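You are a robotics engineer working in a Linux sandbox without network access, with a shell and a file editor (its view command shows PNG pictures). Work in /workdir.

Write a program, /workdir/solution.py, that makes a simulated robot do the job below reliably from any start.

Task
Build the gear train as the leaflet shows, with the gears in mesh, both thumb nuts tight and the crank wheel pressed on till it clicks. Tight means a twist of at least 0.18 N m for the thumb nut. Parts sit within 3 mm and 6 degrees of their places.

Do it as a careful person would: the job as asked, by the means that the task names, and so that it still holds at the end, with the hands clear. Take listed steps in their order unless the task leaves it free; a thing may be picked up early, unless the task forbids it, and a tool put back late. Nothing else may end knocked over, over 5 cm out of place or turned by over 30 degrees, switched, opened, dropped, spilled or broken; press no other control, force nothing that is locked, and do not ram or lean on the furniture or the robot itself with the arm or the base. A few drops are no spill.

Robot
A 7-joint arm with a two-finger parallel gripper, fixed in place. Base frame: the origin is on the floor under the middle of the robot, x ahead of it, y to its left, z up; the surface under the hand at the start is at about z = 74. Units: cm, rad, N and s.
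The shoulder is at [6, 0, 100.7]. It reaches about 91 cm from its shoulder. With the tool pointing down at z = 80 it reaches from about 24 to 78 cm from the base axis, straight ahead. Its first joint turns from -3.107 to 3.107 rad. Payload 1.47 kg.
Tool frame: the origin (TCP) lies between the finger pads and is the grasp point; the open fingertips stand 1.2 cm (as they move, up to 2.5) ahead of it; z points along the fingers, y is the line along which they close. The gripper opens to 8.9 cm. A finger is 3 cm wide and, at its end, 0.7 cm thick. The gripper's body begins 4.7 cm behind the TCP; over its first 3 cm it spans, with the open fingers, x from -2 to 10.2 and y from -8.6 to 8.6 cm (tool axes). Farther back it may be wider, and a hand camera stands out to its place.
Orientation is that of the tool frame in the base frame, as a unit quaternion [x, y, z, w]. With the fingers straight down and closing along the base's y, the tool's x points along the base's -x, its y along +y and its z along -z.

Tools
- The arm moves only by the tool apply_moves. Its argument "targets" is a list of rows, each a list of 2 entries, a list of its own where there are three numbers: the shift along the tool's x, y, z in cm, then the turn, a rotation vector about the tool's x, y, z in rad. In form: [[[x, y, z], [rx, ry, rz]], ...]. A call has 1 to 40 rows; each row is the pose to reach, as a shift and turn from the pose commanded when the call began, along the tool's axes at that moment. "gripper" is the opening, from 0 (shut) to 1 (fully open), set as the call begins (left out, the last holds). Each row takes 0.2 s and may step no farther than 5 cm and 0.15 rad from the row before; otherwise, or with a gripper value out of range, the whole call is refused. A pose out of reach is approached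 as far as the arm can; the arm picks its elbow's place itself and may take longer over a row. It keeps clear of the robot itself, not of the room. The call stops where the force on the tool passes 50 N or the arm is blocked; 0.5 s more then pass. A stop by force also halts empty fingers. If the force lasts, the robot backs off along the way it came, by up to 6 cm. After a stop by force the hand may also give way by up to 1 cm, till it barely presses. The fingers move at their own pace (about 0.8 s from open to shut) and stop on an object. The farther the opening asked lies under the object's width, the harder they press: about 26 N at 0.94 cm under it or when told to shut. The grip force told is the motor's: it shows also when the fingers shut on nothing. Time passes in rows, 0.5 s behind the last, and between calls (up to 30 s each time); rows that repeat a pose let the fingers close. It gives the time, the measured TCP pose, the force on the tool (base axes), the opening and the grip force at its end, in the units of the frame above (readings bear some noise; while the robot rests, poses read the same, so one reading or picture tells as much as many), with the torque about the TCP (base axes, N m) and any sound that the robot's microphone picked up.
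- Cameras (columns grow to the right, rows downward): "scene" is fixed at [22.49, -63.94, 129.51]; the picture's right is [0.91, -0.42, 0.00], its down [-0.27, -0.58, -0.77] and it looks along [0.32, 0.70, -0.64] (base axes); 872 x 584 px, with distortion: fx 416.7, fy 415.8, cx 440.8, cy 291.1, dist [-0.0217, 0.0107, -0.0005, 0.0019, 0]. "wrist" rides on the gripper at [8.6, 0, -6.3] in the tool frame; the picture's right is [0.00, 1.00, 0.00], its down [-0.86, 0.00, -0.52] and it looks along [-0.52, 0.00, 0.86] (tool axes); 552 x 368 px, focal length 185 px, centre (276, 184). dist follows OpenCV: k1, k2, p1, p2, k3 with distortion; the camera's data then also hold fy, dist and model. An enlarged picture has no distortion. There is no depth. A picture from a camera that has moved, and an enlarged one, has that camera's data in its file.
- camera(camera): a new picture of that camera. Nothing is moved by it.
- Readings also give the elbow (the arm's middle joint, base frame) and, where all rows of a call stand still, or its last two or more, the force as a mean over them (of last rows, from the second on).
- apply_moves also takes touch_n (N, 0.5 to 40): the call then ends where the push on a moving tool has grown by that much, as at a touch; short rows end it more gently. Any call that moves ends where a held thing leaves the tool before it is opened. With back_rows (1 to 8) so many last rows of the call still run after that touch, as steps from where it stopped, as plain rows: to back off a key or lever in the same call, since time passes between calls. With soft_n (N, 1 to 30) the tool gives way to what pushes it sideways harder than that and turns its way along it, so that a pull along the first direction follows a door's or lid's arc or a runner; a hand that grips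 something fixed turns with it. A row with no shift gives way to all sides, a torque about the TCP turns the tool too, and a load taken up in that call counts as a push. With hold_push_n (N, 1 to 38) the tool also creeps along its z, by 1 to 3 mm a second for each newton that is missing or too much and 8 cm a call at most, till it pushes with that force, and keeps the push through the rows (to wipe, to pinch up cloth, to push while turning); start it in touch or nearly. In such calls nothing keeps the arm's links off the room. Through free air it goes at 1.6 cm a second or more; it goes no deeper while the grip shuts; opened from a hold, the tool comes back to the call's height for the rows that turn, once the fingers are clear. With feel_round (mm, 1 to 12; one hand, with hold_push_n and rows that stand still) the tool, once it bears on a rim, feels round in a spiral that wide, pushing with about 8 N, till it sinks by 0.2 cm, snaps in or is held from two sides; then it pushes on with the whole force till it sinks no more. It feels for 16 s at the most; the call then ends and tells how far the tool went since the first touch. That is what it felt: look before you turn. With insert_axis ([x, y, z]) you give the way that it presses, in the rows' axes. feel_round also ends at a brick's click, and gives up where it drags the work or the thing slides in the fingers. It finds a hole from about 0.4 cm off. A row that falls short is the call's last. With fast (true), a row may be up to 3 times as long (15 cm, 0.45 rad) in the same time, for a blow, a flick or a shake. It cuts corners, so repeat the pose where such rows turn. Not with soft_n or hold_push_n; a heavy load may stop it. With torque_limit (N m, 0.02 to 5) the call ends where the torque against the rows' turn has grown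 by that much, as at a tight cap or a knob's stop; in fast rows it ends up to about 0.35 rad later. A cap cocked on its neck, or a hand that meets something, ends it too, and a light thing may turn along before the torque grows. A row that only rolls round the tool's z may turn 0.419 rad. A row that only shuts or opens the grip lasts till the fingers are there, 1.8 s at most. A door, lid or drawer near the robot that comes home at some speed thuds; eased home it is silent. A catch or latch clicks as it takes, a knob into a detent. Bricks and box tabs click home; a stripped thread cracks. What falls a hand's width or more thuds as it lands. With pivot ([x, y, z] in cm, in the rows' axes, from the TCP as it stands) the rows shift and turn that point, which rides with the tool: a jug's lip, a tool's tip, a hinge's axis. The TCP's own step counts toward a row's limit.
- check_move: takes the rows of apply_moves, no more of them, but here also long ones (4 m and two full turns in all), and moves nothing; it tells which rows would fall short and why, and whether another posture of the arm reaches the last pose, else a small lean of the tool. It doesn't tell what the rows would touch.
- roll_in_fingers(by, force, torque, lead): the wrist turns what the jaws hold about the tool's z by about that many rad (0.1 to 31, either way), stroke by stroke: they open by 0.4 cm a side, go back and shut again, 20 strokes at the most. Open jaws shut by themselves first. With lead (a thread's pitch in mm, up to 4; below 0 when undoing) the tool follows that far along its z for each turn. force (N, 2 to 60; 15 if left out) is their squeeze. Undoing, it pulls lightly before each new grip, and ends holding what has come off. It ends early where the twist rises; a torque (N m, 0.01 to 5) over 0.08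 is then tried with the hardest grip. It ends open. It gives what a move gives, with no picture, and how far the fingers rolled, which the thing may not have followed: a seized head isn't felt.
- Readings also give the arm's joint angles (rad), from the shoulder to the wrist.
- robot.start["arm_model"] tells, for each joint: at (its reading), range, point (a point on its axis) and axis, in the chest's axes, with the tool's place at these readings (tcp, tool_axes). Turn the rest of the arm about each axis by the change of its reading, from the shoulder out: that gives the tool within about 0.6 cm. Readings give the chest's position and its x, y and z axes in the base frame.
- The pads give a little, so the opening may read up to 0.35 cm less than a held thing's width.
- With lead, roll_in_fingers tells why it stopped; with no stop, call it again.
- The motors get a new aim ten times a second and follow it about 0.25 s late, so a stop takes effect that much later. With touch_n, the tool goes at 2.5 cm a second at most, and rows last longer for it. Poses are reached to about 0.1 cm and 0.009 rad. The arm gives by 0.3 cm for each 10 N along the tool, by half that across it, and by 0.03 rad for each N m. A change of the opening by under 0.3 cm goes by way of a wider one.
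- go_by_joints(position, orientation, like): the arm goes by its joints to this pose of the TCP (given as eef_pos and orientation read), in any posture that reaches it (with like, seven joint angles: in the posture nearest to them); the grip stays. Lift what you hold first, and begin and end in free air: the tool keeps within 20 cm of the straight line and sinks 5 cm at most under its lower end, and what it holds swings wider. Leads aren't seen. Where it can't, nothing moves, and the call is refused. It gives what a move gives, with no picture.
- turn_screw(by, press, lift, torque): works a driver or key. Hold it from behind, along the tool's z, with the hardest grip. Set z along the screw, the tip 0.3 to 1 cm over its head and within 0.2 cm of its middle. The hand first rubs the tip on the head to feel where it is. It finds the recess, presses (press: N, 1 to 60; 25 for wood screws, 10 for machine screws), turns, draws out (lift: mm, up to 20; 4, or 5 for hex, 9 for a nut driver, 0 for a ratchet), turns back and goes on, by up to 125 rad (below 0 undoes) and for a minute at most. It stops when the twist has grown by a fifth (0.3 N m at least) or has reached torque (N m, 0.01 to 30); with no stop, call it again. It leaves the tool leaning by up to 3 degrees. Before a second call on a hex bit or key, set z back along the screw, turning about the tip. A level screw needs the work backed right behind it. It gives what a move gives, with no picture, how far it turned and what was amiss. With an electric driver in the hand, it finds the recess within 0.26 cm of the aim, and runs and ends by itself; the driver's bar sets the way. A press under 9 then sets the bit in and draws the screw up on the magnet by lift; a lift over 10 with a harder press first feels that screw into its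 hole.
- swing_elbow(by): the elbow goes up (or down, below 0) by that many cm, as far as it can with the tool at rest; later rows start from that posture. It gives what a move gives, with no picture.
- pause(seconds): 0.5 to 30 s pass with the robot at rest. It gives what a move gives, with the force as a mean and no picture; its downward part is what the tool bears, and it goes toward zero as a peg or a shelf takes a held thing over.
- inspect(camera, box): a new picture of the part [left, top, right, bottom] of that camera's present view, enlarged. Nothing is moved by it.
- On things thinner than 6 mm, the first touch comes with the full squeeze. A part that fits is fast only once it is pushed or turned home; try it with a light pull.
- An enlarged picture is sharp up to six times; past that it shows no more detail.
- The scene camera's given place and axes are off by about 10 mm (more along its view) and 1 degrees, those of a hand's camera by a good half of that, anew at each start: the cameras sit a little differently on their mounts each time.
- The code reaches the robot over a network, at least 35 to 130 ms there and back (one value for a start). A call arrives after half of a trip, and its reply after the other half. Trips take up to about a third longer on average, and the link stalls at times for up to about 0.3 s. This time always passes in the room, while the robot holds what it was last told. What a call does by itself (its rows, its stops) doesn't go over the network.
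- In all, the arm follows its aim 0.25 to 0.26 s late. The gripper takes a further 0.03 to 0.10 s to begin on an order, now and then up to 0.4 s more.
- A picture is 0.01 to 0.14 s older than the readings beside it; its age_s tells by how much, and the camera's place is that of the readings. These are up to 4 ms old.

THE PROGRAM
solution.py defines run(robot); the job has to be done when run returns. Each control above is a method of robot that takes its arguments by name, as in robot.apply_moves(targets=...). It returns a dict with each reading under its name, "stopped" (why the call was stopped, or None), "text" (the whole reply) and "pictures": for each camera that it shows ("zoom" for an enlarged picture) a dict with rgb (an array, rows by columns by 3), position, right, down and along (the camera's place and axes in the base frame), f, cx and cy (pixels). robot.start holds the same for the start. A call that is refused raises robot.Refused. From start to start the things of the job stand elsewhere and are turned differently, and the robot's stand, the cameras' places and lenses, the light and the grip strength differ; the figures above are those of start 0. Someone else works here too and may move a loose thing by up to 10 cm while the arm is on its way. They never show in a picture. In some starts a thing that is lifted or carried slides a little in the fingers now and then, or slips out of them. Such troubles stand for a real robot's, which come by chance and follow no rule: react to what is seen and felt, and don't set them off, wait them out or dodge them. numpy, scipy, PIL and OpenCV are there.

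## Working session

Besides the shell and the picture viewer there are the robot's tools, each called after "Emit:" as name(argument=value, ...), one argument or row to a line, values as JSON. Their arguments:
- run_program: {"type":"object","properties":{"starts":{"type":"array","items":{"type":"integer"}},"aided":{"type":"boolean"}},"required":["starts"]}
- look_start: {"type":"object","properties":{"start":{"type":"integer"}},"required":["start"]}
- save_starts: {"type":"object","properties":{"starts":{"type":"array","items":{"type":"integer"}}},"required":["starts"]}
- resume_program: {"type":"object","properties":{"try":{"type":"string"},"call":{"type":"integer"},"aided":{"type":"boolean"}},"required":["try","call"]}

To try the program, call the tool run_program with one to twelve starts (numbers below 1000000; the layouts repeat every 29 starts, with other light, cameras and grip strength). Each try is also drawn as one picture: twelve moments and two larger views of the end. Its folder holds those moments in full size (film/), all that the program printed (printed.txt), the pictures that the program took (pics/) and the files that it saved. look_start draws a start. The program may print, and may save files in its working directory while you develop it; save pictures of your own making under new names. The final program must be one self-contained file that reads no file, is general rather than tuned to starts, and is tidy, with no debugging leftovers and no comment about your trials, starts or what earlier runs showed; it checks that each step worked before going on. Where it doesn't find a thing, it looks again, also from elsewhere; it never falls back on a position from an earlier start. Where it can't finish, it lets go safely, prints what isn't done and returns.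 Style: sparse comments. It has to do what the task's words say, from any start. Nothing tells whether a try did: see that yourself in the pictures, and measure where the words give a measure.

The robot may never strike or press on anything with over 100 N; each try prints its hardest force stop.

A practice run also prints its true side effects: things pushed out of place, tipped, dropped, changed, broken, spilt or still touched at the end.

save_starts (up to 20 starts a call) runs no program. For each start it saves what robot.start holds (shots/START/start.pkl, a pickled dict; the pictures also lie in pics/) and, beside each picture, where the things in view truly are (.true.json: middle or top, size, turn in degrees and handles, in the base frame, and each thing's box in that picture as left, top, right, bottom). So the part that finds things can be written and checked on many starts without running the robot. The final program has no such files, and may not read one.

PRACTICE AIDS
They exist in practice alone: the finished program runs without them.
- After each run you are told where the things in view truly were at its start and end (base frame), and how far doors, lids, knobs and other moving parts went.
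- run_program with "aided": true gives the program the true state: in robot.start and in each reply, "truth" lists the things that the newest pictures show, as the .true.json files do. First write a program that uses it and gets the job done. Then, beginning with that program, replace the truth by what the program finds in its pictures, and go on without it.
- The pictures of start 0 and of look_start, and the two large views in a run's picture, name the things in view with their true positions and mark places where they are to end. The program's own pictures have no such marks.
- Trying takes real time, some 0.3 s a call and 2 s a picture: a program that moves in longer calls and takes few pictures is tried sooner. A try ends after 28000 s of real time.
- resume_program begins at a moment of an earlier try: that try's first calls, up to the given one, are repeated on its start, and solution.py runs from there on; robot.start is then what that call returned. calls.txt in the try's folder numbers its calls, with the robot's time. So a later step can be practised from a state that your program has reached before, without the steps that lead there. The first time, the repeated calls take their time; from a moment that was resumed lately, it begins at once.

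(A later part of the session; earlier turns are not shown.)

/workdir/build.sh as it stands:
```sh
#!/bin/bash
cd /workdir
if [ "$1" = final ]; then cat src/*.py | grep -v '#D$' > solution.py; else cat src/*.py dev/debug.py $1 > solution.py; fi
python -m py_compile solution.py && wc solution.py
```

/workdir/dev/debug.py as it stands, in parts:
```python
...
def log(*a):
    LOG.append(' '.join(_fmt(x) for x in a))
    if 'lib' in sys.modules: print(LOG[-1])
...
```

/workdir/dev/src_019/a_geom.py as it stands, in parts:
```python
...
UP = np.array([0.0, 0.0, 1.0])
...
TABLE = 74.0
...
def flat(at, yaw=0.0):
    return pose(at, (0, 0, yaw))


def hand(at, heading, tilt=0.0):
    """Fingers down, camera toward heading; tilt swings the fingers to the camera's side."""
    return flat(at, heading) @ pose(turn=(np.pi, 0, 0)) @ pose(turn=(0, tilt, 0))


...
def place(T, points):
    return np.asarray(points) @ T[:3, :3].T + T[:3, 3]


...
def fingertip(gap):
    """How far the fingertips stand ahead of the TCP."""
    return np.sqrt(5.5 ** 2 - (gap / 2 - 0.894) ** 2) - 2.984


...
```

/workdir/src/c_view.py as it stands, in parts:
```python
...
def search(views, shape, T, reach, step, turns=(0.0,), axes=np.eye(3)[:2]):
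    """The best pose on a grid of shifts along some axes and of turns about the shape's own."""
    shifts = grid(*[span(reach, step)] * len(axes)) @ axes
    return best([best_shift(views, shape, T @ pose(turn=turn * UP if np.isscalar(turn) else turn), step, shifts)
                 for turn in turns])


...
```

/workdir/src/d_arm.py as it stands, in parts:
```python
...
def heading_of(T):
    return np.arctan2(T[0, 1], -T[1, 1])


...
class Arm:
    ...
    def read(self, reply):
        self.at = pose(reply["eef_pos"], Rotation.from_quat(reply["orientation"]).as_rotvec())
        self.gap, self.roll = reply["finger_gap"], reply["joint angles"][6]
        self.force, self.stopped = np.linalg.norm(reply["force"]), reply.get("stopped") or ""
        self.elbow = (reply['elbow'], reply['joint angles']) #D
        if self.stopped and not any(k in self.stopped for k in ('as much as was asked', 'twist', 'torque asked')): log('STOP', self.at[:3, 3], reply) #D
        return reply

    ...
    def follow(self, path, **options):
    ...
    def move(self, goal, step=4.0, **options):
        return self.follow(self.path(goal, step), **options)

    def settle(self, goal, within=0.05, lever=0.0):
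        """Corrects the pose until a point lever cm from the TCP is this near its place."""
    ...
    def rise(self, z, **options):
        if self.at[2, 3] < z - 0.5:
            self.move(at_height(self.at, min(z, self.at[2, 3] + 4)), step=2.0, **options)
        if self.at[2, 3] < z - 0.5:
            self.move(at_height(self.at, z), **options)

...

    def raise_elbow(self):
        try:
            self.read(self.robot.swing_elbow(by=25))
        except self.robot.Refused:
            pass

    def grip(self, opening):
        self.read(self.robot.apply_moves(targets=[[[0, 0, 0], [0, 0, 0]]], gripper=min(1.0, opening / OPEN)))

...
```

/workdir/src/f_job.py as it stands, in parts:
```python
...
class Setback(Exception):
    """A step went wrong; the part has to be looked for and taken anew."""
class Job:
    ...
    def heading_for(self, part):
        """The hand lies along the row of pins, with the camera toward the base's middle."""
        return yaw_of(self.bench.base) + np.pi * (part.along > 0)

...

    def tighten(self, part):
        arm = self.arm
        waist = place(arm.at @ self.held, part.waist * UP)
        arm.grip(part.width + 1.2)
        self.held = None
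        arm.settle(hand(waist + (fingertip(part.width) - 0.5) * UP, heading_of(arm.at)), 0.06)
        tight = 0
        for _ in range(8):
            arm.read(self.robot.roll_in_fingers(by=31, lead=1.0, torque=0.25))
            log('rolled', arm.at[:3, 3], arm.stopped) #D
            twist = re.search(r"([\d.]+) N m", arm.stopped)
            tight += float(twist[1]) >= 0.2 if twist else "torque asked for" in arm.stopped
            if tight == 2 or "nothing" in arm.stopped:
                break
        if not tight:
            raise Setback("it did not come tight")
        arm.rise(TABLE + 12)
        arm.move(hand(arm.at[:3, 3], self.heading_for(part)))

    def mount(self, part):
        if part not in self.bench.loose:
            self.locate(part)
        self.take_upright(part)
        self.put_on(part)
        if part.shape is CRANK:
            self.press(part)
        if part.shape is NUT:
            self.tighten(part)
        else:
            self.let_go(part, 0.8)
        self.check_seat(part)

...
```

Emit:
run_program(
  starts=[0,1,2,4,6,7],
  aided=true,
)

```text
start 0: the program ran to its end; ended at 762 s after 299 calls; force stops 0; side effects: none; picture: runs/030_start0/film.png
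truly, at the start (base frame, cm): short spacer middle [72.8, -3.2, 74.5], turned 105.0 degrees; long spacer middle [72.9, 1.4, 74.9], turned 43.0 degrees; drive pinion middle [65.5, 18.0, 77.1], turned -94.0 degrees; yellow double gear middle [53.1, 27.2, 75.3], turned -88.0 degrees; red double gear middle [43.7, 21.0, 74.9], turned -55.0 degrees; blue output gear middle [68.9, 27.2, 75.0], turned -85.0 degrees; bridge plate middle [62.0, -31.1, 74.8], turned 3.0 degrees; thumb nut middle [42.6, -14.5, 74.7], turned -46.0 degrees; thumb nut middle [41.9, -8.7, 74.7], turned -64.0 degrees; crank wheel middle [67.5, -21.8, 75.9], turned -155.0 degrees; gear tray middle [61.0, 23.0, 74.6], turned -90.0 degrees; gear train base middle [58.0, -2.0, 77.3], turned -90.0 degrees
truly, at the end (base frame, cm): short spacer middle [72.8, -3.2, 74.5], turned 105.0 degrees; long spacer middle [72.9, 1.4, 74.9], turned 43.0 degrees; drive pinion middle [65.5, 18.0, 77.1], turned -94.0 degrees; yellow double gear middle [53.1, 27.2, 75.3], turned -88.0 degrees; red double gear middle [43.7, 21.0, 74.9], turned -55.0 degrees; blue output gear middle [68.9, 27.2, 75.0], turned -85.0 degrees; bridge plate middle [57.9, -2.0, 79.0], turned -90.0 degrees; thumb nut middle [57.8, -11.6, 80.1], turned -77.0 degrees; thumb nut middle [57.9, 7.6, 80.1], turned -89.0 degrees; crank wheel middle [67.5, -21.8, 75.9], turned -155.0 degrees; gear train base middle [57.9, -2.0, 77.3], turned -90.0 degrees; fittings tray middle [61.7, -26.1, 74.6], turned -87.0 degrees; gear train leaflet middle [88.7, -4.2, 87.3], turned -91.0 degrees; gear tray middle [61.0, 23.0, 74.6], turned -90.0 degrees
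Built, but the crank wheel was not heard to click.

start 1: the program ran to its end; ended at 639 s after 232 calls; force stops 0; side effects: none; picture: runs/030_start1/film.png
truly, at the start (base frame, cm): short spacer middle [46.8, 9.5, 74.5], turned 74.0 degrees; long spacer middle [42.5, -11.1, 74.9], turned -125.0 degrees; drive pinion middle [75.5, -10.7, 76.7], turned -176.0 degrees; yellow double gear middle [53.1, 17.2, 75.3], turned -88.0 degrees; red double gear middle [38.9, 7.9, 74.9], turned 173.0 degrees; blue output gear middle [68.9, 17.2, 75.0], turned -85.0 degrees; bridge plate middle [62.0, -42.0, 74.8], turned -1.0 degrees; thumb nut middle [46.1, -3.2, 74.7], turned 105.0 degrees; thumb nut middle [72.2, -2.7, 74.7], turned 154.0 degrees; crank wheel middle [74.6, -18.5, 75.5], turned -45.0 degrees; gear train base middle [58.0, -12.0, 77.3], turned -90.0 degrees; fittings tray middle [62.0, -37.0, 74.6], turned -90.0 degrees; gear tray middle [61.0, 13.0, 74.6], turned -90.0 degrees
truly, at the end (base frame, cm): short spacer middle [46.8, 9.5, 74.5], turned 74.0 degrees; long spacer middle [42.5, -11.1, 74.9], turned -125.0 degrees; drive pinion middle [75.5, -10.7, 76.7], turned -176.0 degrees; yellow double gear middle [53.1, 17.2, 75.3], turned -88.0 degrees; red double gear middle [38.9, 7.9, 74.9], turned 173.0 degrees; blue output gear middle [68.9, 17.2, 75.0], turned -85.0 degrees; bridge plate middle [58.0, -12.0, 79.0], turned -91.0 degrees; thumb nut middle [58.0, -2.4, 80.1], turned 75.0 degrees; thumb nut middle [57.8, -21.6, 80.1], turned 124.0 degrees; crank wheel middle [74.6, -18.5, 75.5], turned -45.0 degrees; gear train base middle [57.9, -12.0, 77.3], turned -91.0 degrees; fittings tray middle [62.0,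 -37.0, 74.6], turned -90.0 degrees; gear train leaflet middle [90.0, -12.0, 87.3], turned -90.0 degrees; gear tray middle [61.0, 13.0, 74.6], turned -90.0 degrees
Built, but the crank wheel was not heard to click.

start 2: the program ran to its end; ended at 725 s after 300 calls; force stops 0; side effects: none; picture: runs/030_start2/film.png
truly, at the start (base frame, cm): short spacer middle [72.9, -1.3, 74.5], turned 150.0 degrees; long spacer middle [36.8, 6.4, 74.9], turned -139.0 degrees; drive pinion middle [40.9, 5.6, 76.7], turned -132.0 degrees; yellow double gear middle [53.1, 22.2, 75.3], turned -88.0 degrees; red double gear middle [42.1, 20.0, 74.9], turned -143.0 degrees; blue output gear middle [68.9, 22.2, 75.0], turned -85.0 degrees; bridge plate middle [54.7, -37.3, 74.8], turned 1.0 degrees; thumb nut middle [73.5, -6.7, 74.7], turned -131.0 degrees; thumb nut middle [71.5, 3.3, 74.7], turned -49.0 degrees; crank wheel middle [73.9, -18.3, 75.5], turned 171.0 degrees; fittings tray middle [54.6, -32.3, 74.6], turned -89.0 degrees
truly, at the end (base frame, cm): short spacer middle [72.9, -1.3, 74.5], turned 150.0 degrees; long spacer middle [36.8, 6.4, 74.9], turned -139.0 degrees; drive pinion middle [40.9, 5.6, 76.7], turned -132.0 degrees; yellow double gear middle [53.1, 22.2, 75.3], turned -88.0 degrees; red double gear middle [42.1, 20.0, 74.9], turned -143.0 degrees; blue output gear middle [68.9, 22.2, 75.0], turned -85.0 degrees; bridge plate middle [57.9, -7.0, 79.0], turned -90.0 degrees; thumb nut middle [57.9, 2.6, 80.1], turned -154.0 degrees; thumb nut middle [57.8, -16.6, 80.1], turned -75.0 degrees; crank wheel middle [73.9, -18.3, 75.5], turned 171.0 degrees; gear train base middle [57.9, -7.0, 77.3], turned -90.0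 degrees; fittings tray middle [54.6, -32.3, 74.6], turned -89.0 degrees; gear train leaflet middle [89.1, -7.9, 87.3], turned -89.0 degrees; gear tray middle [61.0, 18.0, 74.6], turned -90.0 degrees
Built, but the crank wheel was not heard to click.

start 4: the program ran to its end; ended at 724 s after 214 calls; force stops 0; side effects: none; picture: runs/030_start4/film.png
truly, at the start (base frame, cm): short spacer middle [45.7, 30.0, 74.5], turned 36.0 degrees; long spacer middle [48.9, 3.4, 74.9], turned -77.0 degrees; drive pinion middle [73.3, 8.3, 76.7], turned -168.0 degrees; yellow double gear middle [40.1, 33.6, 74.9], turned -173.0 degrees; red double gear middle [61.0, 37.2, 75.3], turned -90.0 degrees; blue output gear middle [68.9, 37.2, 75.0], turned -85.0 degrees; bridge plate middle [61.1, -21.7, 74.8], turned -7.0 degrees; thumb nut middle [40.4, 10.4, 74.7], turned -96.0 degrees; thumb nut middle [69.4, 19.1, 74.7], turned 85.0 degrees; crank wheel middle [68.1, -13.5, 75.9], turned -165.0 degrees; gear train base middle [58.0, 8.0, 77.3], turned -90.0 degrees; fittings tray middle [61.7, -16.8, 74.6], turned -97.0 degrees
truly, at the end (base frame, cm): short spacer middle [45.7, 30.0, 74.5], turned 36.0 degrees; long spacer middle [48.9, 3.4, 74.9], turned -77.0 degrees; drive pinion middle [73.3, 8.3, 76.7], turned -168.0 degrees; yellow double gear middle [40.1, 33.6, 74.9], turned -173.0 degrees; red double gear middle [61.0, 37.2, 75.3], turned -90.0 degrees; blue output gear middle [68.9, 37.2, 75.0], turned -85.0 degrees; bridge plate middle [58.0, 7.9, 79.0], turned -91.0 degrees; thumb nut middle [57.8, -1.7, 80.1], turned -127.0 degrees; thumb nut middle [58.1, 17.5, 80.1], turned 59.0 degrees; crank wheel middle [68.1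, -13.5, 75.9], turned -165.0 degrees; gear train base middle [58.0, 7.9, 77.3], turned -91.0 degrees; fittings tray middle [61.7, -16.8, 74.6], turned -97.0 degrees; gear train leaflet middle [88.0, 20.5, 87.3], turned -88.0 degrees; gear tray middle [61.0, 33.0, 74.6], turned -90.0 degrees
Built, but the crank wheel was not heard to click.
STOP [57.98 17.59 82.43] F [0.0, 0.4, -0.8] gap 3.96 t 406.6 fingers rolled: 5.393 | strokes: 5 | stopped: it turns too hard, or the strokes slip, at 
STOP [57.98 17.55 82.4 ] F [0.1, -0.3, 0.4] gap 3.95 t 435.4 fingers rolled: 2.705 | strokes: 4 | stopped: it turns too hard, or the strokes slip, at

start 6: the program ran to its end; ended at 643 s after 244 calls; force stops 0; side effects: none; picture: runs/030_start6/film.png
truly, at the start (base frame, cm): short spacer middle [74.1, -13.1, 74.5], turned -166.0 degrees; long spacer middle [38.0, 12.8, 74.9], turned 4.0 degrees; drive pinion middle [65.5, 13.0, 77.1], turned -94.0 degrees; yellow double gear middle [53.1, 22.2, 75.3], turned -88.0 degrees; red double gear middle [72.8, 2.6, 74.9], turned 173.0 degrees; blue output gear middle [42.0, 18.4, 74.6], turned -179.0 degrees; bridge plate middle [60.9, -35.4, 74.8], turned -3.0 degrees; thumb nut middle [43.2, -11.1, 74.7], turned -61.0 degrees; thumb nut middle [71.9, -4.6, 74.7], turned -69.0 degrees; crank wheel middle [67.4, -26.7, 75.9], turned -161.0 degrees; fittings tray middle [61.2, -30.4, 74.6], turned -93.0 degrees; gear train base middle [58.0, -7.0, 77.3], turned -90.0 degrees
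truly, at the end (base frame, cm): short spacer middle [74.1, -13.1, 74.5], turned -166.0 degrees; long spacer middle [38.0, 12.8, 74.9], turned 4.0 degrees; drive pinion middle [65.5, 13.0, 77.1], turned -94.0 degrees; yellow double gear middle [53.1, 22.2, 75.3], turned -88.0 degrees; red double gear middle [72.8, 2.6, 74.9], turned 173.0 degrees; blue output gear middle [42.0, 18.4, 74.6], turned -179.0 degrees; bridge plate middle [58.0, -7.0, 79.0], turned -90.0 degrees; thumb nut middle [58.0, 2.6, 80.1], turned -88.0 degrees; thumb nut middle [57.9, -16.6, 80.1], turned -95.0 degrees; crank wheel middle [67.4, -26.7, 75.9], turned -161.0 degrees; gear train base middle [57.9, -7.0, 77.3], turned -90.0 degrees; fittings tray middle [61.2, -30.4, 74.6], turned -93.0 degrees; gear train leaflet middle [88.9, -1.9, 87.3], turned -91.0 degrees; gear tray middle [61.0, 18.0, 74.6], turned -90.0 degrees
Built, but the crank wheel was not heard to click.

start 7: the program ran to its end; ended at 672 s after 337 calls; force stops 0; side effects: none; picture: runs/030_start7/film.png
truly, at the start (base frame, cm): short spacer middle [52.0, 12.8, 74.5], turned -100.0 degrees; long spacer middle [45.8, 7.4, 74.9], turned -34.0 degrees; drive pinion middle [76.5, -6.4, 76.7], turned -165.0 degrees; yellow double gear middle [38.8, 13.8, 74.9], turned -35.0 degrees; red double gear middle [61.0, 27.2, 75.3], turned -90.0 degrees; blue output gear middle [68.9, 27.2, 75.0], turned -85.0 degrees; bridge plate middle [66.1, -44.7, 74.4], turned 160.0 degrees; thumb nut middle [38.3, -5.4, 74.7], turned 140.0 degrees; thumb nut middle [42.1, 2.8, 74.7], turned -31.0 degrees; crank wheel middle [74.2, -12.5, 75.5], turned 128.0 degrees; gear tray middle [61.0, 23.0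, 74.6], turned -90.0 degrees
truly, at the end (base frame, cm): short spacer middle [52.0, 12.8, 74.5], turned -100.0 degrees; long spacer middle [45.8, 7.4, 74.9], turned -34.0 degrees; drive pinion middle [76.5, -6.4, 76.7], turned -165.0 degrees; yellow double gear middle [38.8, 13.8, 74.9], turned -35.0 degrees; red double gear middle [61.0, 27.2, 75.3], turned -90.0 degrees; blue output gear middle [68.9, 27.2, 75.0], turned -85.0 degrees; bridge plate middle [58.0, -2.0, 79.0], turned -90.0 degrees; thumb nut middle [57.9, -11.6, 80.1], turned 121.0 degrees; thumb nut middle [57.9, 7.6, 80.1], turned -56.0 degrees; crank wheel middle [74.2, -12.5, 75.5], turned 128.0 degrees; gear train base middle [57.9, -2.0, 77.3], turned -90.0 degrees; fittings tray middle [62.0, -27.0, 74.6], turned -90.0 degrees; gear train leaflet middle [90.0, -2.0, 87.3], turned -90.0 degrees; gear tray middle [61.0, 23.0, 74.6], turned -90.0 degrees
Built, but the crank wheel was not heard to click.
STOP [ 59.75 -26.86  79.54] F [2.5, 1.5, 0.5] gap 0.01 t 72.2 stopped in row 13: the held thing left the tool; the commanded pose is now the measured
```

```bash
cd /workdir; for s in 0 1 2 4 6 7; do echo == $s; grep "^X" runs/030_start$s/log.txt | grep -v "curve tz" | sed 's/the twist at the wrist rose to the torque asked for/T/; s/fingers rolled/r/; s/it turns too hard, or the strokes slip, at//; s/\.000$//; s/F \[[^]]*\]//; s/\[[^]]*\]//' | awk '{k=$2 ($3=="rolled"); if ($3=="rolled") print; else {if (k!=last) printf "\n%s grip %s: ", $2, $6; printf "%s(%s) ", $NF, $4}; last=k} END{print ""}' | cut -c1-250; grep "^X curve tz" runs/030_start$s/log.txt | awk '{printf "%d:%.2f ", $NF, $4; g=$6} END{print g}'; done
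```

```text
== 0
X curve rolled   gap 3.84 t 176.8 r: 16.755 | strokes: 6 past -120
X curve rolled   gap 3.87 t 236.2 r: 16.232 | strokes: 6 past 88
X curve rolled   gap 3.87 t 262.9 r: 3.805 | strokes: 3 past -55
X roll rolled   gap 3.89 t 459.5 r: 20.769 | strokes: 7 past 110
X roll rolled   gap 3.89 t 519.2 r: 15.708 | strokes: 6 past -70
X roll rolled   gap 3.95 t 543.3 r: 1.623 | strokes: 3 | stopped: T past 20
X roll rolled   gap 3.88 t 609.5 r: 14.661 | strokes: 8 past 26
X roll rolled   gap 3.88 t 682.5 r: 9.599 | strokes: 8 | stopped: T past 29
X roll rolled   gap 3.88 t 748.9 r: 9.704 | strokes: 8 | stopped: T past 32

-50:-0.02 -45:0.03 -40:-0.01 -35:-0.02 -29:0.02 -24:-0.01 -20:0.03 -14:0.03 -9:0.01 -4:0.08 1:0.08 5:0.10 8:0.10 11:0.21 15:0.13 18:0.18 18:0.20 18:0.16 19:0.14 19:0.23 19:0.18 19:0.15 19:0.05 20:0.10 20:0.25 20:0.17 20:0.14 20:0.17 21:0.19 21:0.21 21:0.16 21:0.12 21:0.15 21:0.26 22:0.17 22:0.13 22:0.16 22:0.24 22:0.18 23:0.15 23:0.11 23:0.11 23:0.19 23:0.09 23:0.09 23:0.11 23:0.19 24:0.22 24:0.16 24:0.04 24:0.06 24:0.19 24:0.11 24:0.20 24:0.18 25:0.17 25:0.15 25:0.10 25:0.18 25:0.18 25:0.08 25:0.18 25:0.24 25:0.24 26:0.21 26:0.10 26:0.10 26:0.14 26:0.15 26:0.11 25.300
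== 1
X fast rolled   gap 3.84 t 181.6 r: 17.453 | strokes: 7 past -79
X fast rolled   gap 3.84 t 251.2 r: 18.85 | strokes: 7 past -79
X fast rolled   gap 3.87 t 284.9 r: 1.501 | strokes: 4 | stopped: T past 22

fast grip 27.700: 24(-0.070) 25(0.140) 26(0.080) 28(0.080) 28(0.080) 29(0.100) 29(0.110) 30(0.190) X mid rolled   gap 3.84 t 465.8 r: 20.944 | strokes: 7 past 120
X mid rolled   gap 3.84 t 525.2 r: 15.708 | strokes: 6 past -58
X mid rolled   gap 3.87 t 548.9 r: 1.518 | strokes: 3 | stopped: T past 21

mid grip 27.500: 23(0.230) 25(0.200) 27(0.220) 28(0.190) 30(0.210) 

== 2
X slow rolled   gap 3.89 t 283.6 r: 16.93 | strokes: 6 past -112
X slow rolled   gap 3.86 t 343.3 r: 16.232 | strokes: 6 past 95
X slow rolled   gap 3.84 t 378.6 r: 5.166 | strokes: 4 | stopped: T past 20

slow grip 28.100: 21(0.110) 23(0.130) 24(0.160) 25(0.130) 26(0.180) X jerk rolled   gap 3.87 t 543.7 r: 20.944 | strokes: 7 past 123
X jerk rolled   gap 3.87 t 603.6 r: 15.708 | strokes: 6 past -54
X jerk rolled   gap 3.87 t 646.2 r: 3.386 | strokes: 5 | stopped: T past 17

jerk grip 28.300: 20(0.210) 21(0.160) 21(0.210) 22(0.140) 22(0.150) 22(0.180) 22(0.210) 22(0.190) 23(0.140) 23(0.110) 23(0.130) 23(0.090) 24(0.160) 24(0.110) 

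== 4
X roll rolled   gap 3.88 t 195.1 r: 17.104 | strokes: 6 past -99
X roll rolled   gap 4.0 t 254.9 r: 15.708 | strokes: 6 past 85
X roll rolled   gap 3.94 t 293.4 r: 5.271 | strokes: 4 | stopped: T past 18
X roll rolled   gap 3.94 t 367.9 r: 14.399 | strokes: 7 past 23
X roll rolled   gap 3.96 t 406.6 r: 5.393 | strokes: 5 | stopped:  about 0.29 N m past 24
X roll rolled   gap 3.95 t 435.4 r: 2.705 | strokes: 4 | stopped:  about 0.26 N m past 24
X fast rolled   gap 3.97 t 534.0 r: 20.595 | strokes: 7 past 103
X fast rolled   gap 3.86 t 593.5 r: 15.708 | strokes: 6 past -75
X fast rolled   gap 3.92 t 628.4 r: 2.164 | strokes: 4 | stopped: T past 18

fast grip 20.600: 22(0.150) 25(0.150) 26(0.100) 27(0.070) 27(0.170) 29(0.080) 29(0.090) 30(0.100) 

== 6
X mid rolled   gap 3.86 t 180.6 r: 16.93 | strokes: 6 past -111
X mid rolled   gap 3.86 t 240.3 r: 15.708 | strokes: 6 past 68
X mid rolled   gap 3.89 t 303.5 r: 6.545 | strokes: 7 | stopped: T past 19

mid grip 20.700: 21(0.150) 23(0.210) 24(0.120) 25(0.020) 26(0.160) X jerk rolled   gap 3.86 t 473.2 r: 20.944 | strokes: 7 past 121
X jerk rolled   gap 3.86 t 532.8 r: 15.708 | strokes: 6 past -58
X jerk rolled   gap 3.86 t 568.5 r: 4.102 | strokes: 4 | stopped: T past 19

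jerk grip 20.300: 20(0.100) 22(0.100) 23(0.080) 23(0.080) 23(0.150) 24(0.130) 25(0.130) 25(0.040) 25(0.100) 26(0.140) 26(0.060) 26(0.170) 26(0.100) 26(0.010) 

== 7
X slow rolled   gap 3.9 t 247.6 r: 16.755 | strokes: 6 past -119
X slow rolled   gap 3.9 t 307.4 r: 16.232 | strokes: 6 past 90
X slow rolled   gap 3.91 t 367.6 r: 7.976 | strokes: 6 | stopped: T past 20

slow grip 20.900: 21(0.090) 22(0.060) 23(0.180) 24(0.100) 25(0.110) X curve rolled   gap 3.86 t 529.0 r: 20.944 | strokes: 7 past 116
X curve rolled   gap 3.86 t 588.9 r: 15.533 | strokes: 6 past -77

-71:0.02 -66:0.00 -61:0.02 -56:-0.02 -51:0.06 -45:-0.01 -40:0.05 -35:0.01 -30:0.08 -25:0.03 -20:0.01 -15:0.03 -10:0.03 -4:0.06 1:0.10 5:0.05 10:0.12 10:0.07 10:0.07 10:0.07 13:0.16 15:0.15 15:0.10 15:0.05 15:0.17 16:0.17 16:0.07 16:0.08 16:0.09 16:0.08 16:0.14 16:0.10 16:0.07 17:0.13 17:0.13 17:0.12 17:0.04 17:0.04 17:0.16 17:0.13 17:0.15 18:0.09 18:0.14 18:0.15 18:0.12 18:0.06 18:0.04 18:0.10 18:0.13 18:0.13 19:0.14 19:0.13 19:0.06 19:0.05 19:0.17 19:0.13 19:0.12 19:0.08 19:0.17 19:0.19 20:0.11 20:0.08 20:-0.03 20:0.19 20:0.15 20:0.06 20:0.11 20:0.21 20:0.17 20:0.07 20.600
```

```bash
cd /workdir && python - <<'EOF'
import re
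p='src/f_job.py'; s=open(p).read()
old=s[s.index("    def tighten(self, part):"):s.index("    def mount(self, part):")]
new='''    def tighten(self, part):
        """Rolls the nut down until the wrist feels it tight; long strokes with the hardest grip then add a margin."""
        arm, opening = self.arm, part.width + 1.2
        spot = place(arm.at @ self.held, part.waist * UP) + (fingertip(part.width) - 0.5) * UP
        arm.grip(opening)
        self.held = None
        arm.settle(hand(spot, heading_of(arm.at)), 0.06)
        tight = 0
        for _ in range(8):
            arm.read(self.robot.roll_in_fingers(by=31, lead=1.0, torque=0.22))
            log('rolled', arm.at[:3, 3], arm.stopped) #D
            twist = re.search(r"([\\d.]+) N m", arm.stopped)
            tight += float(twist[1]) >= 0.19 if twist else "torque asked for" in arm.stopped
            if tight == 2 or "nothing" in arm.stopped:
                break
        if not tight:
            raise Setback("it did not come tight")
        spot[2] = TABLE + part.home + part.waist + fingertip(part.width) - 0.5
        for _ in range(6):
            arm.roll_to(-2.5)
            arm.settle(hand(spot, heading_of(arm.at)), 0.08)
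            arm.grip(0)
            arm.roll_to(2.5)
            log('stroke', arm.at[:3, 3], arm.gap, arm.force) #D
            arm.grip(opening)
        arm.rise(TABLE + 12)
        arm.move(hand(arm.at[:3, 3], self.heading_for(part)))

'''
open(p,'w').write(s.replace(old,new))
p='src/d_arm.py'; s=open(p).read()
s=s.replace('''    def raise_elbow(self):''','''    def roll_to(self, roll):
        """Turns the hand about its own axis until the wrist's joint reads this angle."""
        self.follow(np.array([self.at @ flat((0, 0, 0), turn) for turn in np.linspace(0, roll - self.roll, 15)[1:]]))

    def raise_elbow(self):''')
open(p,'w').write(s)
EOF
n=$(grep -n "===== blue output gear 0" runs/027_start75/log.txt | cut -d: -f1); sed -n "$n,+48p" runs/027_start75/log.txt | cut -c1-230
```

```text
===== blue output gear 0
grip blue output gear [74.  32.2 74.4] 0.000 ([6.458 0.    0.    0.    0.2   1.4  ] back 0.639 room 0.684 cost 4.586)
  move [63.09  1.2  89.  ] 3 {} err [-0.05  0.    0.04] [-0.     0.003  0.   ] F [0.3, -0.3, -0.2] gap 6.18 t 231.2 
  move [73.56  32.122 85.   ] 4 {'gripper': np.float64(0.7640449438202248)} err [-0.05   0.008  0.15 ] [ 0.007 -0.003  0.001] F [-0.6, -0.1, -0.2] gap 6.8 t 235.9 
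loose blue output gear 0.792 [73.895 32.156 74.4  ] 0.023 moved [-0.105 -0.044]
    truth 56 blue output gear (73.900 32.200 75.000) yaw -85.000 tilt 0 (74.400 75.600)
grip blue output gear [73.895 32.156 74.4  ] 0.000 ([0.175 0.    0.    0.    0.2   1.4  ] back 0.639 room 0.725 cost 4.310)
  move [73.455 32.078 85.   ] 2 {'gripper': np.float64(0.7640449438202248)} err [ 0.045 -0.018  0.03 ] [-0.001 -0.003  0.002] F [0.6, 0.5, -1.3] gap 6.8 t 238.1 
  move [73.455 32.078 79.005] 3 {} err [ 0.045 -0.038 -0.115] [0.    0.005 0.   ] F [0.7, -0.5, 0.1] gap 6.8 t 239.6 
loose blue output gear 0.786 [73.89  32.162 74.4  ] 0.023 moved [-0.005  0.006]
    truth 57 blue output gear (73.900 32.200 75.000) yaw -85.000 tilt 0 (74.400 75.600)
  move [73.45  32.084 77.005] 8 {'touch_n': 5} err [-0.03   0.046  0.055] [-0.001 -0.003 -0.   ] F [-0.4, -0.3, 0.5] gap 6.8 t 242.0 
BAD GRIP 0.000
SETBACK blue output gear the fingers did not get hold of it
  move [73.62 32.11 82.06] 3 {} err [-0.22  0.13 -0.99] [ 0.002 -0.002  0.   ] F [-0.2, -0.7, 0.8] gap 6.8 t 246.3 
  move [73.4  32.24 89.  ] 3 {} err [ 0.14 -0.08 -0.09] [-0.004  0.004 -0.   ] F [0.1, -0.3, -0.1] gap 6.8 t 247.5 
===== blue output gear 1
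  move [73.068 30.963 89.309] 4 {'gripper': 1.0} err [0.052 0.017 0.081] [ 0.    -0.004  0.001] F [-0.5, -0.2, 0.1] gap 8.89 t 252.2 
  move [66.131 27.351 89.309] 2 {'gripper': 1.0} err [-0.061 -0.031  0.071] [-0.004 -0.002 -0.   ] F [-0.7, 0.6, 0.4] gap 8.89 t 256.0 
  move [68.051 30.96  89.309] 3 {'gripper': 1.0} err [ 0.069  0.02  -0.079] [ 0.    -0.    -0.001] F [0.0, 0.2, -0.3] gap 8.89 t 260.6 
examined blue output gear 0.801 [74.331 32.132 74.386] axis [ 0. -0.  1.]
    truth 60 blue output gear (74.300 32.100 75.000) yaw -90.000 tilt 0 (74.400 75.600)
grip blue output gear [74.331 32.132 74.4  ] 0.000 ([6.458 0.    0.    0.    0.2   1.4  ] back 0.639 room 0.748 cost 4.520)
  move [73.89  32.054 85.   ] 4 {'gripper': np.float64(0.7640449438202248)} err [ 0.01  -0.014 -0.06 ] [ 0.001 -0.001 -0.   ] F [0.6, 0.2, 1.0] gap 6.79 t 266.3 
loose blue output gear 0.799 [74.306 32.119 74.4  ] 0.196 moved [-0.024 -0.013]
    truth 61 blue output gear (74.300 32.100 75.000) yaw -90.000 tilt 0 (74.400 75.600)
grip blue output gear [74.306 32.119 74.4  ] 0.000 ([0.175 0.    0.    0.    0.2   1.4  ] back 0.639 room 0.760 cost 4.310)
  move [73.866 32.041 85.   ] 2 {'gripper': np.float64(0.7640449438202248)} err [ 0.024 -0.021  0.04 ] [ 0.003 -0.001  0.   ] F [0.1, 1.0, 0.6] gap 6.79 t 268.1 
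  move [73.866 32.041 79.005] 3 {} err [-0.076  0.009 -0.025] [-0.007  0.    -0.001] F [0.6, 0.9, -0.3] gap 6.79 t 269.3 
loose blue output gear 0.792 [74.278 32.126 74.4  ] 0.195 moved [-0.029  0.008]
    truth 62 blue output gear (74.300 32.100 75.000) yaw -90.000 tilt 0 (74.400 75.600)
  move [73.837 32.048 77.005] 8 {'touch_n': 5} err [-0.057 -0.028 -0.025] [0.    0.001 0.   ] F [1.0, -0.3, -0.4] gap 6.79 t 271.7 
  move [73.78  32.03  79.411] 4 {} err [ 0.03  -0.02  -0.031] [0. 0. 0.] F [0.0, 0.9, 0.4] gap 5.43 t 275.0 
  move [63.029 -2.928 84.511] 26 {} err [0.071 0.038 0.079] [-0.003  0.002  0.001] F [0.6, 0.3, -0.3] gap 5.43 t 280.8 
base 0.863 [63.005  2.985 74.   ] 1.573 moved [0.009 0.007]
    truth 63 gear train base (63.000 3.000 77.300) yaw -90.000 tilt 0 (74.000 80.600)
held blue output gear firm 0.752 [0.012 0.015 2.656] slid 0.752 [0.03  0.014 2.642] pitch 0.004 was [-0.023  0.     2.649] world [63.076 -2.355 81.988] 1.652
    truth 64 blue output gear (63.100 -2.400 82.600) yaw -6.000 tilt 0 (82.000 83.200)
  move [63.031 -2.957 83.   ] 2 {} err [ 0.019 -0.033  0.02 ] [-0.003  0.002  0.002] F [-0.9, 0.3, -0.8] gap 5.43 t 282.6 
  move [63.05  -2.99  79.542] 25 {'touch_n': 8} err [0.03  0.02  0.368] [ 0.  0. -0.] F [-1.4, 0.1, 0.1] gap 5.43 t 288.1 stopped in row 25: the force on the tool changed by as much as was asked; the commanded pose now lies on the
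lowered blue output gear foot 3.308 seat 3.300 entry 5.900
  move [63.08 -2.97 83.91] 3 {} err [-0.04 -0.06 -0.01] [-0.     0.    -0.001] F [-0.5, 0.0, -0.6] gap 6.17 t 290.3 
  move [63.04 -3.03 86.  ] 2 {} err [0.03 0.11 0.03] [0.002 0.001 0.002] F [-0.7, -0.2, -1.1] gap 6.17 t 291.3 
base 0.855 [62.99   2.979 74.   ] 1.572 moved [-0.015 -0.007]
    truth 65 gear train base (63.000 3.000 77.300) yaw -90.000 tilt 0 (74.000 80.600)
seated blue output gear 0.779 [ 0.003 -0.028  0.061] 1.651
    truth 66 blue output gear (63.000 -2.400 77.900) yaw -6.000 tilt 0 (77.300 78.500)
===== bridge plate 0
grip bridge plate [ 65.601 -27.206  74.4  ] 0.000 ([3.124 0.    0.    0.    0.    1.4  ] back 0.350 room 0.978 cost 0.233)
```

```bash
cd /workdir && grep -n "def plan_grip" -A 48 src/e_bench.py; grep -n "def as_gripped" -A 14 src/*.py; grep -n "def hand_points" -A 16 src/*.py
```

```text
242:    def plan_grip(self, part, spot, heading):
243-        """The hand's pose and opening that best take the part to stand it upright, and the room they have."""
244-        upright, axis = lean_of(spot) < 0.01, spot[:3, 2]
245-        if part.shape is BRIDGE:
246-            ways = grid(yaw_of(spot) + np.array([0, np.pi]), [0], span(7.2, 1.8), [0])
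247-        elif abs(axis[2]) > 0.98:
248-            ways = grid(heading + np.radians(np.arange(0, 360, 10)), [0], [0], span(1.0, 0.5))
249-        else:
250-            ways = grid(np.arctan2(axis[1], axis[0]) + np.array([0, np.pi]), span(0.3, 0.15), [0], span(1.0, 0.5))
251-        more = grid(span(0.3, 0.05) if upright else np.arange(-0.6, 1.2, 0.075), (1.4, 0.7))
252-        ways = np.c_[np.repeat(ways, len(more), 0), np.tile(more, (len(ways), 1))]
253-        turn, skew, along, offset, tilt, spare = ways.T
254-        costs = (0.15 * np.abs(wrap(turn - heading)) + 4 * np.abs(skew) + 0.4 * np.abs(along) + 1.5 * np.abs(offset)
255-                 + 0.7 * (1.4 - spare) + (10 * np.abs(tilt) + 1.5 * (tilt < -0.12) if upright else np.abs(tilt)))
256-        hands = {spare: hand_points(part.width + spare, part.width) for spare in (1.4, 0.7)}
257-        ground = min(part.shape.bottom(spot), spot[2, 3])
258-        least, choice = np.inf, None
259-        for i in np.argsort(costs):
260-            if costs[i] >= least:
261-                break
262-            turn, skew, along, offset, tilt, spare = ways[i]
263-            waist = place(spot, (along, 0, part.waist))
264-            tool = hand(waist, turn + skew, tilt) @ pose((offset, 0, 0.6 - fingertip(part.width)))
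265-            back = max(0, ground + 0.15 - place(tool, hands[spare])[:, 2].min()) / np.cos(tilt)
266-            tool = tool @ pose((0, 0, -back))
267-            cost = costs[i] + 8 * max(0, back - 0.35 * upright)
268-            cost += 4 * sum(np.abs(tool - other).max() < 0.4 for other in self.missed)
269-            if back > 0.8 or abs(wrist_roll(tool)) > 2.95 or not in_reach(shifted(tool, 2 * UP)):
270-                continue
271-            if not upright:
272-                cost += plan_release(part, as_gripped(part, inv(tool) @ spot), hands[1.4])[0]
273-            if cost < least:
274-                room = self.clearance(place(tool, hands[spare]), part)
275-                cost += 4 * max(0, 0.7 - room) + 30 * max(0, 0.2 - room)
276-            if cost < least:
277-                least, choice = cost, (tool, part.width + spare, room)
278-                chosen = (ways[i], 'back', back, 'room', room, 'cost', cost) #D
279-        if choice is not None: log('grip', part.name, spot[:3, 3], lean_of(spot), chosen) #D
280-        return choice
281-
282-    def plan_drag(self, part):
283-        """Where the shut fingertips can bear on the part's top, and the shift that draws it into the open."""
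284-        hull = place(self.loose[part], part.shape.hull) + 0.4 * UP
285-        top = hull[hull[:, 2] > hull[:, 2].max() - 0.3].mean(0)
286-        points = hand_points(0, 0)
287-
288-        def freedom(way):
289-            repeats = sum(np.linalg.norm(top - at) < 1.2 and np.linalg.norm(way - other) < 2.5
290-                          for at, other in self.drawn)
src/e_bench.py:85:def as_gripped(part, held):
src/e_bench.py-86-    """The part's pose in the hand once the closing fingers have centred it and set it square."""
src/e_bench.py-87-    waist, axis = place(held, part.waist * UP), held[:3, 2]
src/e_bench.py-88-    return pose(waist * (1, 0, 1), np.cross(axis, unit(axis * (1, 0, 1)))) @ pose(-waist) @ held
src/e_bench.py-89-
src/e_bench.py-90-
src/e_bench.py-91-def plan_release(part, held, points):
src/e_bench.py-92-    """The tilt of the hand at which the part, let go on the table, best comes to stand; and its cost."""
src/e_bench.py-93-    tilts = np.arange(-0.6, 1.41, 0.05)
src/e_bench.py-94-    ups = np.array([np.sin(tilts), 0 * tilts, -np.cos(tilts)])
src/e_bench.py-95-    rising = held[:3, 2] @ ups
src/e_bench.py-96-    lean = np.arccos(np.clip(np.abs(rising) if part.reversible else rising, -1, 1))
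src/e_bench.py-97-    drop = ((place(held, part.shape.hull) @ ups).min(0) - (points @ ups).min(0) + 0.1).clip(0)
src/e_bench.py-98-    costs = 8 * (lean - 0.3 * part.topple).clip(0) + 4 * (lean > 0.85 * part.topple) + lean + 6 * drop
src/e_bench.py-99-    return costs.min(), tilts[costs.argmin()]
src/e_bench.py:28:def hand_points(opening, closed):
src/e_bench.py-29-    """The fingers before and after they close, the underside of the gripper's body, and the wrist."""
src/e_bench.py-30-    points = [grid(np.linspace(-2, 10.2, 9), span(8.6, 1.72), [-4.7]), ring(5.4, -7.7)[::6, 0]]
src/e_bench.py-31-    points += [ring(5.1, -z)[i % 7::7, 0] for i, z in enumerate(np.arange(8.5, 33, 0.75))]
src/e_bench.py-32-    for gap in (opening, closed):
src/e_bench.py-33-        for above, thick in ((0, 0.75), (0.5, 1.0), (1, 1.4), (2, 1.9), (3.2, 2.5), (4.5, 3.5)):
src/e_bench.py-34-            sides = gap / 2 + np.array([0, 0.5, 1]) * thick
src/e_bench.py-35-            points.append(grid(span(1.5, 0.5), np.r_[sides, -sides], [fingertip(gap) - above]))
src/e_bench.py-36-    return np.concatenate(points)
src/e_bench.py-37-
src/e_bench.py-38-
src/e_bench.py-39-def has_tone(views, part, T):
src/e_bench.py-40-    """Whether a spacer at this pose is as dark or as light as it should be."""
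src/e_bench.py-41-    if part.dark is None:
src/e_bench.py-42-        return True
src/e_bench.py-43-    own, around = place(T, ring(0.5, part.height)[:, 0]), place(T, ring(2.3, 0)[:, 0])
src/e_bench.py-44-    tones = [np.log(view.colour(own) / view.colour(around)).mean() for view in views if view.sees(own).all()]
```

```bash
cd /workdir && ./build.sh
```

```text
 1554  9477 75964 solution.py
```

Emit:
run_program(
  starts=[4,6,9,11,13,14],
  aided=true,
)

```text
start 4: the program ran to its end; ended at 1038 s after 448 calls; force stops 0; side effects: none; picture: runs/031_start4/film.png
truly, at the start (base frame, cm): short spacer middle [45.7, 30.0, 74.5], turned 36.0 degrees; long spacer middle [48.9, 3.4, 74.9], turned -77.0 degrees; drive pinion middle [73.3, 8.3, 76.7], turned -168.0 degrees; yellow double gear middle [40.1, 33.6, 74.9], turned -173.0 degrees; red double gear middle [61.0, 37.2, 75.3], turned -90.0 degrees; blue output gear middle [68.9, 37.2, 75.0], turned -85.0 degrees; bridge plate middle [61.1, -21.7, 74.8], turned -7.0 degrees; thumb nut middle [40.4, 10.4, 74.7], turned -96.0 degrees; thumb nut middle [69.4, 19.1, 74.7], turned 85.0 degrees; crank wheel middle [68.1, -13.5, 75.9], turned -165.0 degrees; gear train base middle [58.0, 8.0, 77.3], turned -90.0 degrees; fittings tray middle [61.7, -16.8, 74.6], turned -97.0 degrees
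truly, at the end (base frame, cm): drive pinion middle [58.0, 13.3, 78.1], turned -174.0 degrees; yellow double gear middle [57.9, 9.7, 76.3], turned -174.0 degrees; red double gear middle [57.9, 6.1, 77.2], turned -70.0 degrees; blue output gear middle [57.9, 2.5, 77.9], turned 2.0 degrees; bridge plate middle [58.0, 7.8, 79.0], turned -91.0 degrees; thumb nut middle [58.1, 17.5, 80.1], turned -124.0 degrees; thumb nut middle [57.8, -1.7, 80.1], turned 130.0 degrees; crank wheel middle [58.0, 13.3, 81.5], turned -165.0 degrees; gear train base middle [57.9, 7.9, 77.3], turned -91.0 degrees; gear tray middle [61.0, 33.0, 74.6], turned -90.0 degrees; gear train leaflet middle [88.0, 20.5, 87.3], turned -88.0 degrees; fittings tray middle [61.7, -16.8, 74.6], turned -97.0 degrees
red double gear: it slipped from the fingers
second thumb nut: it was not where it had been seen
The gear train is built.
STOP [60.58 30.25 79.25] F [1.1, -1.0, -0.3] gap 0.0 t 214.8 stopped in row 6: the held thing left the tool; the commanded pose is now the measured on

start 6: the program ran to its end; ended at 882 s after 371 calls; force stops 0; side effects: none; picture: runs/031_start6/film.png
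truly, at the start (base frame, cm): short spacer middle [74.1, -13.1, 74.5], turned -166.0 degrees; long spacer middle [38.0, 12.8, 74.9], turned 4.0 degrees; drive pinion middle [65.5, 13.0, 77.1], turned -94.0 degrees; yellow double gear middle [53.1, 22.2, 75.3], turned -88.0 degrees; red double gear middle [72.8, 2.6, 74.9], turned 173.0 degrees; blue output gear middle [42.0, 18.4, 74.6], turned -179.0 degrees; bridge plate middle [60.9, -35.4, 74.8], turned -3.0 degrees; thumb nut middle [43.2, -11.1, 74.7], turned -61.0 degrees; thumb nut middle [71.9, -4.6, 74.7], turned -69.0 degrees; crank wheel middle [67.4, -26.7, 75.9], turned -161.0 degrees; fittings tray middle [61.2, -30.4, 74.6], turned -93.0 degrees; gear train base middle [58.0, -7.0, 77.3], turned -90.0 degrees
truly, at the end (base frame, cm): drive pinion middle [57.9, -1.6, 78.1], turned -96.0 degrees; yellow double gear middle [57.8, -5.2, 76.3], turned -176.0 degrees; red double gear middle [57.8, -8.8, 77.2], turned 173.0 degrees; blue output gear middle [57.8, -12.4, 77.9], turned 178.0 degrees; bridge plate middle [57.9, -6.9, 79.0], turned -91.0 degrees; thumb nut middle [58.0, 2.6, 80.1], turned -90.0 degrees; thumb nut middle [57.7, -16.6, 80.1], turned -96.0 degrees; crank wheel middle [57.9, -1.6, 81.5], turned -161.0 degrees; gear train base middle [57.8, -7.0, 77.3], turned -91.0 degrees; gear tray middle [61.0, 18.0, 74.6], turned -90.0 degrees; gear train leaflet middle [88.9, -1.9, 87.3], turned -91.0 degrees; fittings tray middle [61.2, -30.4, 74.6], turned -93.0 degrees
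The gear train is built.

start 9: the program ran to its end; ended at 1013 s after 443 calls; force stops 0; side effects: none; picture: runs/031_start9/film.png
truly, at the start (base frame, cm): short spacer middle [46.4, 1.5, 74.5], turned -145.0 degrees; long spacer middle [45.9, -3.4, 74.9], turned 162.0 degrees; drive pinion middle [51.6, 7.3, 76.7], turned 17.0 degrees; yellow double gear middle [46.4, 26.2, 74.9], turned -3.0 degrees; red double gear middle [49.2, 16.1, 74.9], turned 17.0 degrees; blue output gear middle [73.9, 27.2, 75.0], turned -85.0 degrees; bridge plate middle [67.0, -32.0, 74.8], turned -1.0 degrees; thumb nut middle [80.7, -10.2, 74.7], turned 130.0 degrees; thumb nut middle [47.7, -15.4, 74.7], turned 166.0 degrees; crank wheel middle [78.4, 1.3, 75.5], turned -107.0 degrees; gear train base middle [63.0, -2.0, 77.3], turned -90.0 degrees; gear tray middle [66.0, 23.0, 74.6], turned -90.0 degrees
truly, at the end (base frame, cm): drive pinion middle [63.0, 3.4, 78.1], turned 14.0 degrees; yellow double gear middle [62.9, -0.2, 76.3], turned -5.0 degrees; red double gear middle [62.8, -3.8, 77.2], turned 17.0 degrees; blue output gear middle [62.7, -7.4, 77.9], turned -46.0 degrees; bridge plate middle [62.9, -2.0, 79.0], turned -92.0 degrees; thumb nut middle [62.6, -11.6, 80.1], turned -171.0 degrees; thumb nut middle [63.1, 7.6, 80.1], turned 135.0 degrees; crank wheel middle [63.0, 3.4, 81.5], turned -67.0 degrees; gear train base middle [62.8, -2.0, 77.3], turned -91.0 degrees; gear tray middle [66.0, 23.0, 74.6], turned -90.0 degrees; gear train leaflet middle [94.4, -4.2, 87.3], turned -92.0 degrees; fittings tray middle [67.0, -27.0, 74.6], turned -90.0 degrees
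red double gear: it was not where it had been seen
The gear train is built.

start 11: the program ran to its end; ended at 854 s after 352 calls; force stops 0; side effects: none; picture: runs/031_start11/film.png
truly, at the start (base frame, cm): short spacer middle [77.0, 9.8, 74.5], turned 39.0 degrees; long spacer middle [42.3, 11.7, 74.9], turned -155.0 degrees; drive pinion middle [43.7, 23.2, 76.7], turned -31.0 degrees; yellow double gear middle [42.7, 31.3, 74.9], turned -162.0 degrees; red double gear middle [42.0, 42.5, 74.9], turned 16.0 degrees; blue output gear middle [73.3, 18.9, 74.6], turned 51.0 degrees; bridge plate middle [62.0, -22.0, 74.8], turned -1.0 degrees; thumb nut middle [43.4, 6.9, 74.7], turned 119.0 degrees; thumb nut middle [41.9, 17.2, 74.7], turned -5.0 degrees; crank wheel middle [71.4, -1.5, 75.5], turned -126.0 degrees; gear train base middle [58.0, 8.0, 77.3], turned -90.0 degrees; fittings tray middle [62.0, -17.0, 74.6], turned -90.0 degrees
truly, at the end (base frame, cm): drive pinion middle [58.0, 13.3, 78.1], turned -33.0 degrees; yellow double gear middle [57.9, 9.7, 76.3], turned -157.0 degrees; red double gear middle [57.9, 6.1, 77.2], turned 8.0 degrees; blue output gear middle [57.8, 2.5, 77.9], turned 57.0 degrees; bridge plate middle [57.9, 7.9, 79.0], turned -91.0 degrees; thumb nut middle [57.7, -1.7, 80.1], turned 91.0 degrees; thumb nut middle [58.0, 17.5, 80.1], turned -34.0 degrees; crank wheel middle [58.0, 13.3, 81.5], turned -126.0 degrees; gear train base middle [57.9, 7.9, 77.3], turned -91.0 degrees; gear tray middle [61.0, 33.0, 74.6], turned -90.0 degrees; gear train leaflet middle [90.0, 8.0, 87.3], turned -90.0 degrees; fittings tray middle [62.0, -17.0, 74.6], turned -90.0 degrees
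The gear train is built.

start 13: the program ran to its end; ended at 1039 s after 465 calls; force stops 0; side effects: none; picture: runs/031_start13/film.png
truly, at the start (base frame, cm): short spacer middle [71.7, 1.5, 74.5], turned 179.0 degrees; long spacer middle [37.6, 6.7, 74.9], turned -132.0 degrees; drive pinion middle [71.7, -17.2, 76.7], turned 99.0 degrees; yellow double gear middle [53.1, 17.2, 75.3], turned -88.0 degrees; red double gear middle [61.0, 17.2, 75.3], turned -90.0 degrees; blue output gear middle [68.9, 17.2, 75.0], turned -85.0 degrees; bridge plate middle [60.8, -42.1, 74.8], turned -1.0 degrees; thumb nut middle [75.9, -2.2, 74.7], turned -126.0 degrees; thumb nut middle [76.8, -10.1, 74.7], turned -14.0 degrees; crank wheel middle [66.8, -33.1, 75.9], turned -159.0 degrees; fittings tray middle [60.8, -37.1, 74.6], turned -90.0 degrees; gear train base middle [58.0, -12.0, 77.3], turned -90.0 degrees
truly, at the end (base frame, cm): drive pinion middle [57.9, -6.6, 78.1], turned 100.0 degrees; yellow double gear middle [57.9, -10.3, 76.3], turned 7.0 degrees; red double gear middle [57.9, -13.8, 77.2], turned -129.0 degrees; blue output gear middle [57.9, -17.5, 77.9], turned 12.0 degrees; bridge plate middle [57.8, -12.0, 79.0], turned -90.0 degrees; thumb nut middle [57.9, -21.6, 80.1], turned -149.0 degrees; thumb nut middle [57.9, -2.4, 80.1], turned -28.0 degrees; crank wheel middle [57.9, -6.6, 81.5], turned -158.0 degrees; gear train base middle [57.9, -12.0, 77.3], turned -90.0 degrees; gear tray middle [61.0, 13.0, 74.6], turned -90.0 degrees; gear train leaflet middle [90.0, -12.0, 87.3], turned -90.0 degrees; fittings tray middle [60.8, -37.1, 74.6], turned -90.0 degrees
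first thumb nut: it slipped from the fingers
The gear train is built.
STOP [67.89 -6.4  79.67] F [0.8, 0.5, 0.6] gap 0.02 t 347.0 stopped in row 8: the held thing left the tool; the commanded pose is now the measured one

start 14: the program ran to its end; ended at 1049 s after 404 calls; force stops 0; side effects: none; picture: runs/031_start14/film.png
truly, at the start (base frame, cm): short spacer middle [39.9, -4.3, 74.5], turned 44.0 degrees; long spacer middle [42.7, 4.7, 74.9], turned -163.0 degrees; drive pinion middle [76.6, 10.6, 76.7], turned -159.0 degrees; yellow double gear middle [43.8, 15.2, 74.9], turned -53.0 degrees; red double gear middle [42.9, 23.8, 74.9], turned -96.0 degrees; blue output gear middle [68.9, 27.2, 75.0], turned -85.0 degrees; bridge plate middle [62.0, -32.0, 74.8], turned -1.0 degrees; thumb nut middle [74.2, -11.5, 74.7], turned 64.0 degrees; thumb nut middle [39.8, -15.3, 74.7], turned -28.0 degrees; crank wheel middle [68.0, -23.0, 75.9], turned -158.0 degrees; gear tray middle [61.0, 23.0, 74.6], turned -90.0 degrees
truly, at the end (base frame, cm): drive pinion middle [57.9, 3.4, 78.1], turned -140.0 degrees; yellow double gear middle [57.9, -0.2, 76.3], turned -13.0 degrees; red double gear middle [57.8, -3.8, 77.2], turned -93.0 degrees; blue output gear middle [57.9, -7.4, 77.9], turned 12.0 degrees; bridge plate middle [57.9, -2.0, 79.0], turned -90.0 degrees; thumb nut middle [57.8, -11.6, 80.1], turned 40.0 degrees; thumb nut middle [57.9, 7.6, 80.1], turned -52.0 degrees; crank wheel middle [57.9, 3.4, 81.5], turned -158.0 degrees; gear train base middle [57.9, -2.0, 77.3], turned -90.0 degrees; gear tray middle [61.0, 23.0, 74.6], turned -90.0 degrees; gear train leaflet middle [90.0, -2.0, 87.3], turned -90.0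 degrees; fittings tray middle [62.0, -27.0, 74.6], turned -90.0 degrees
The gear train is built.
```

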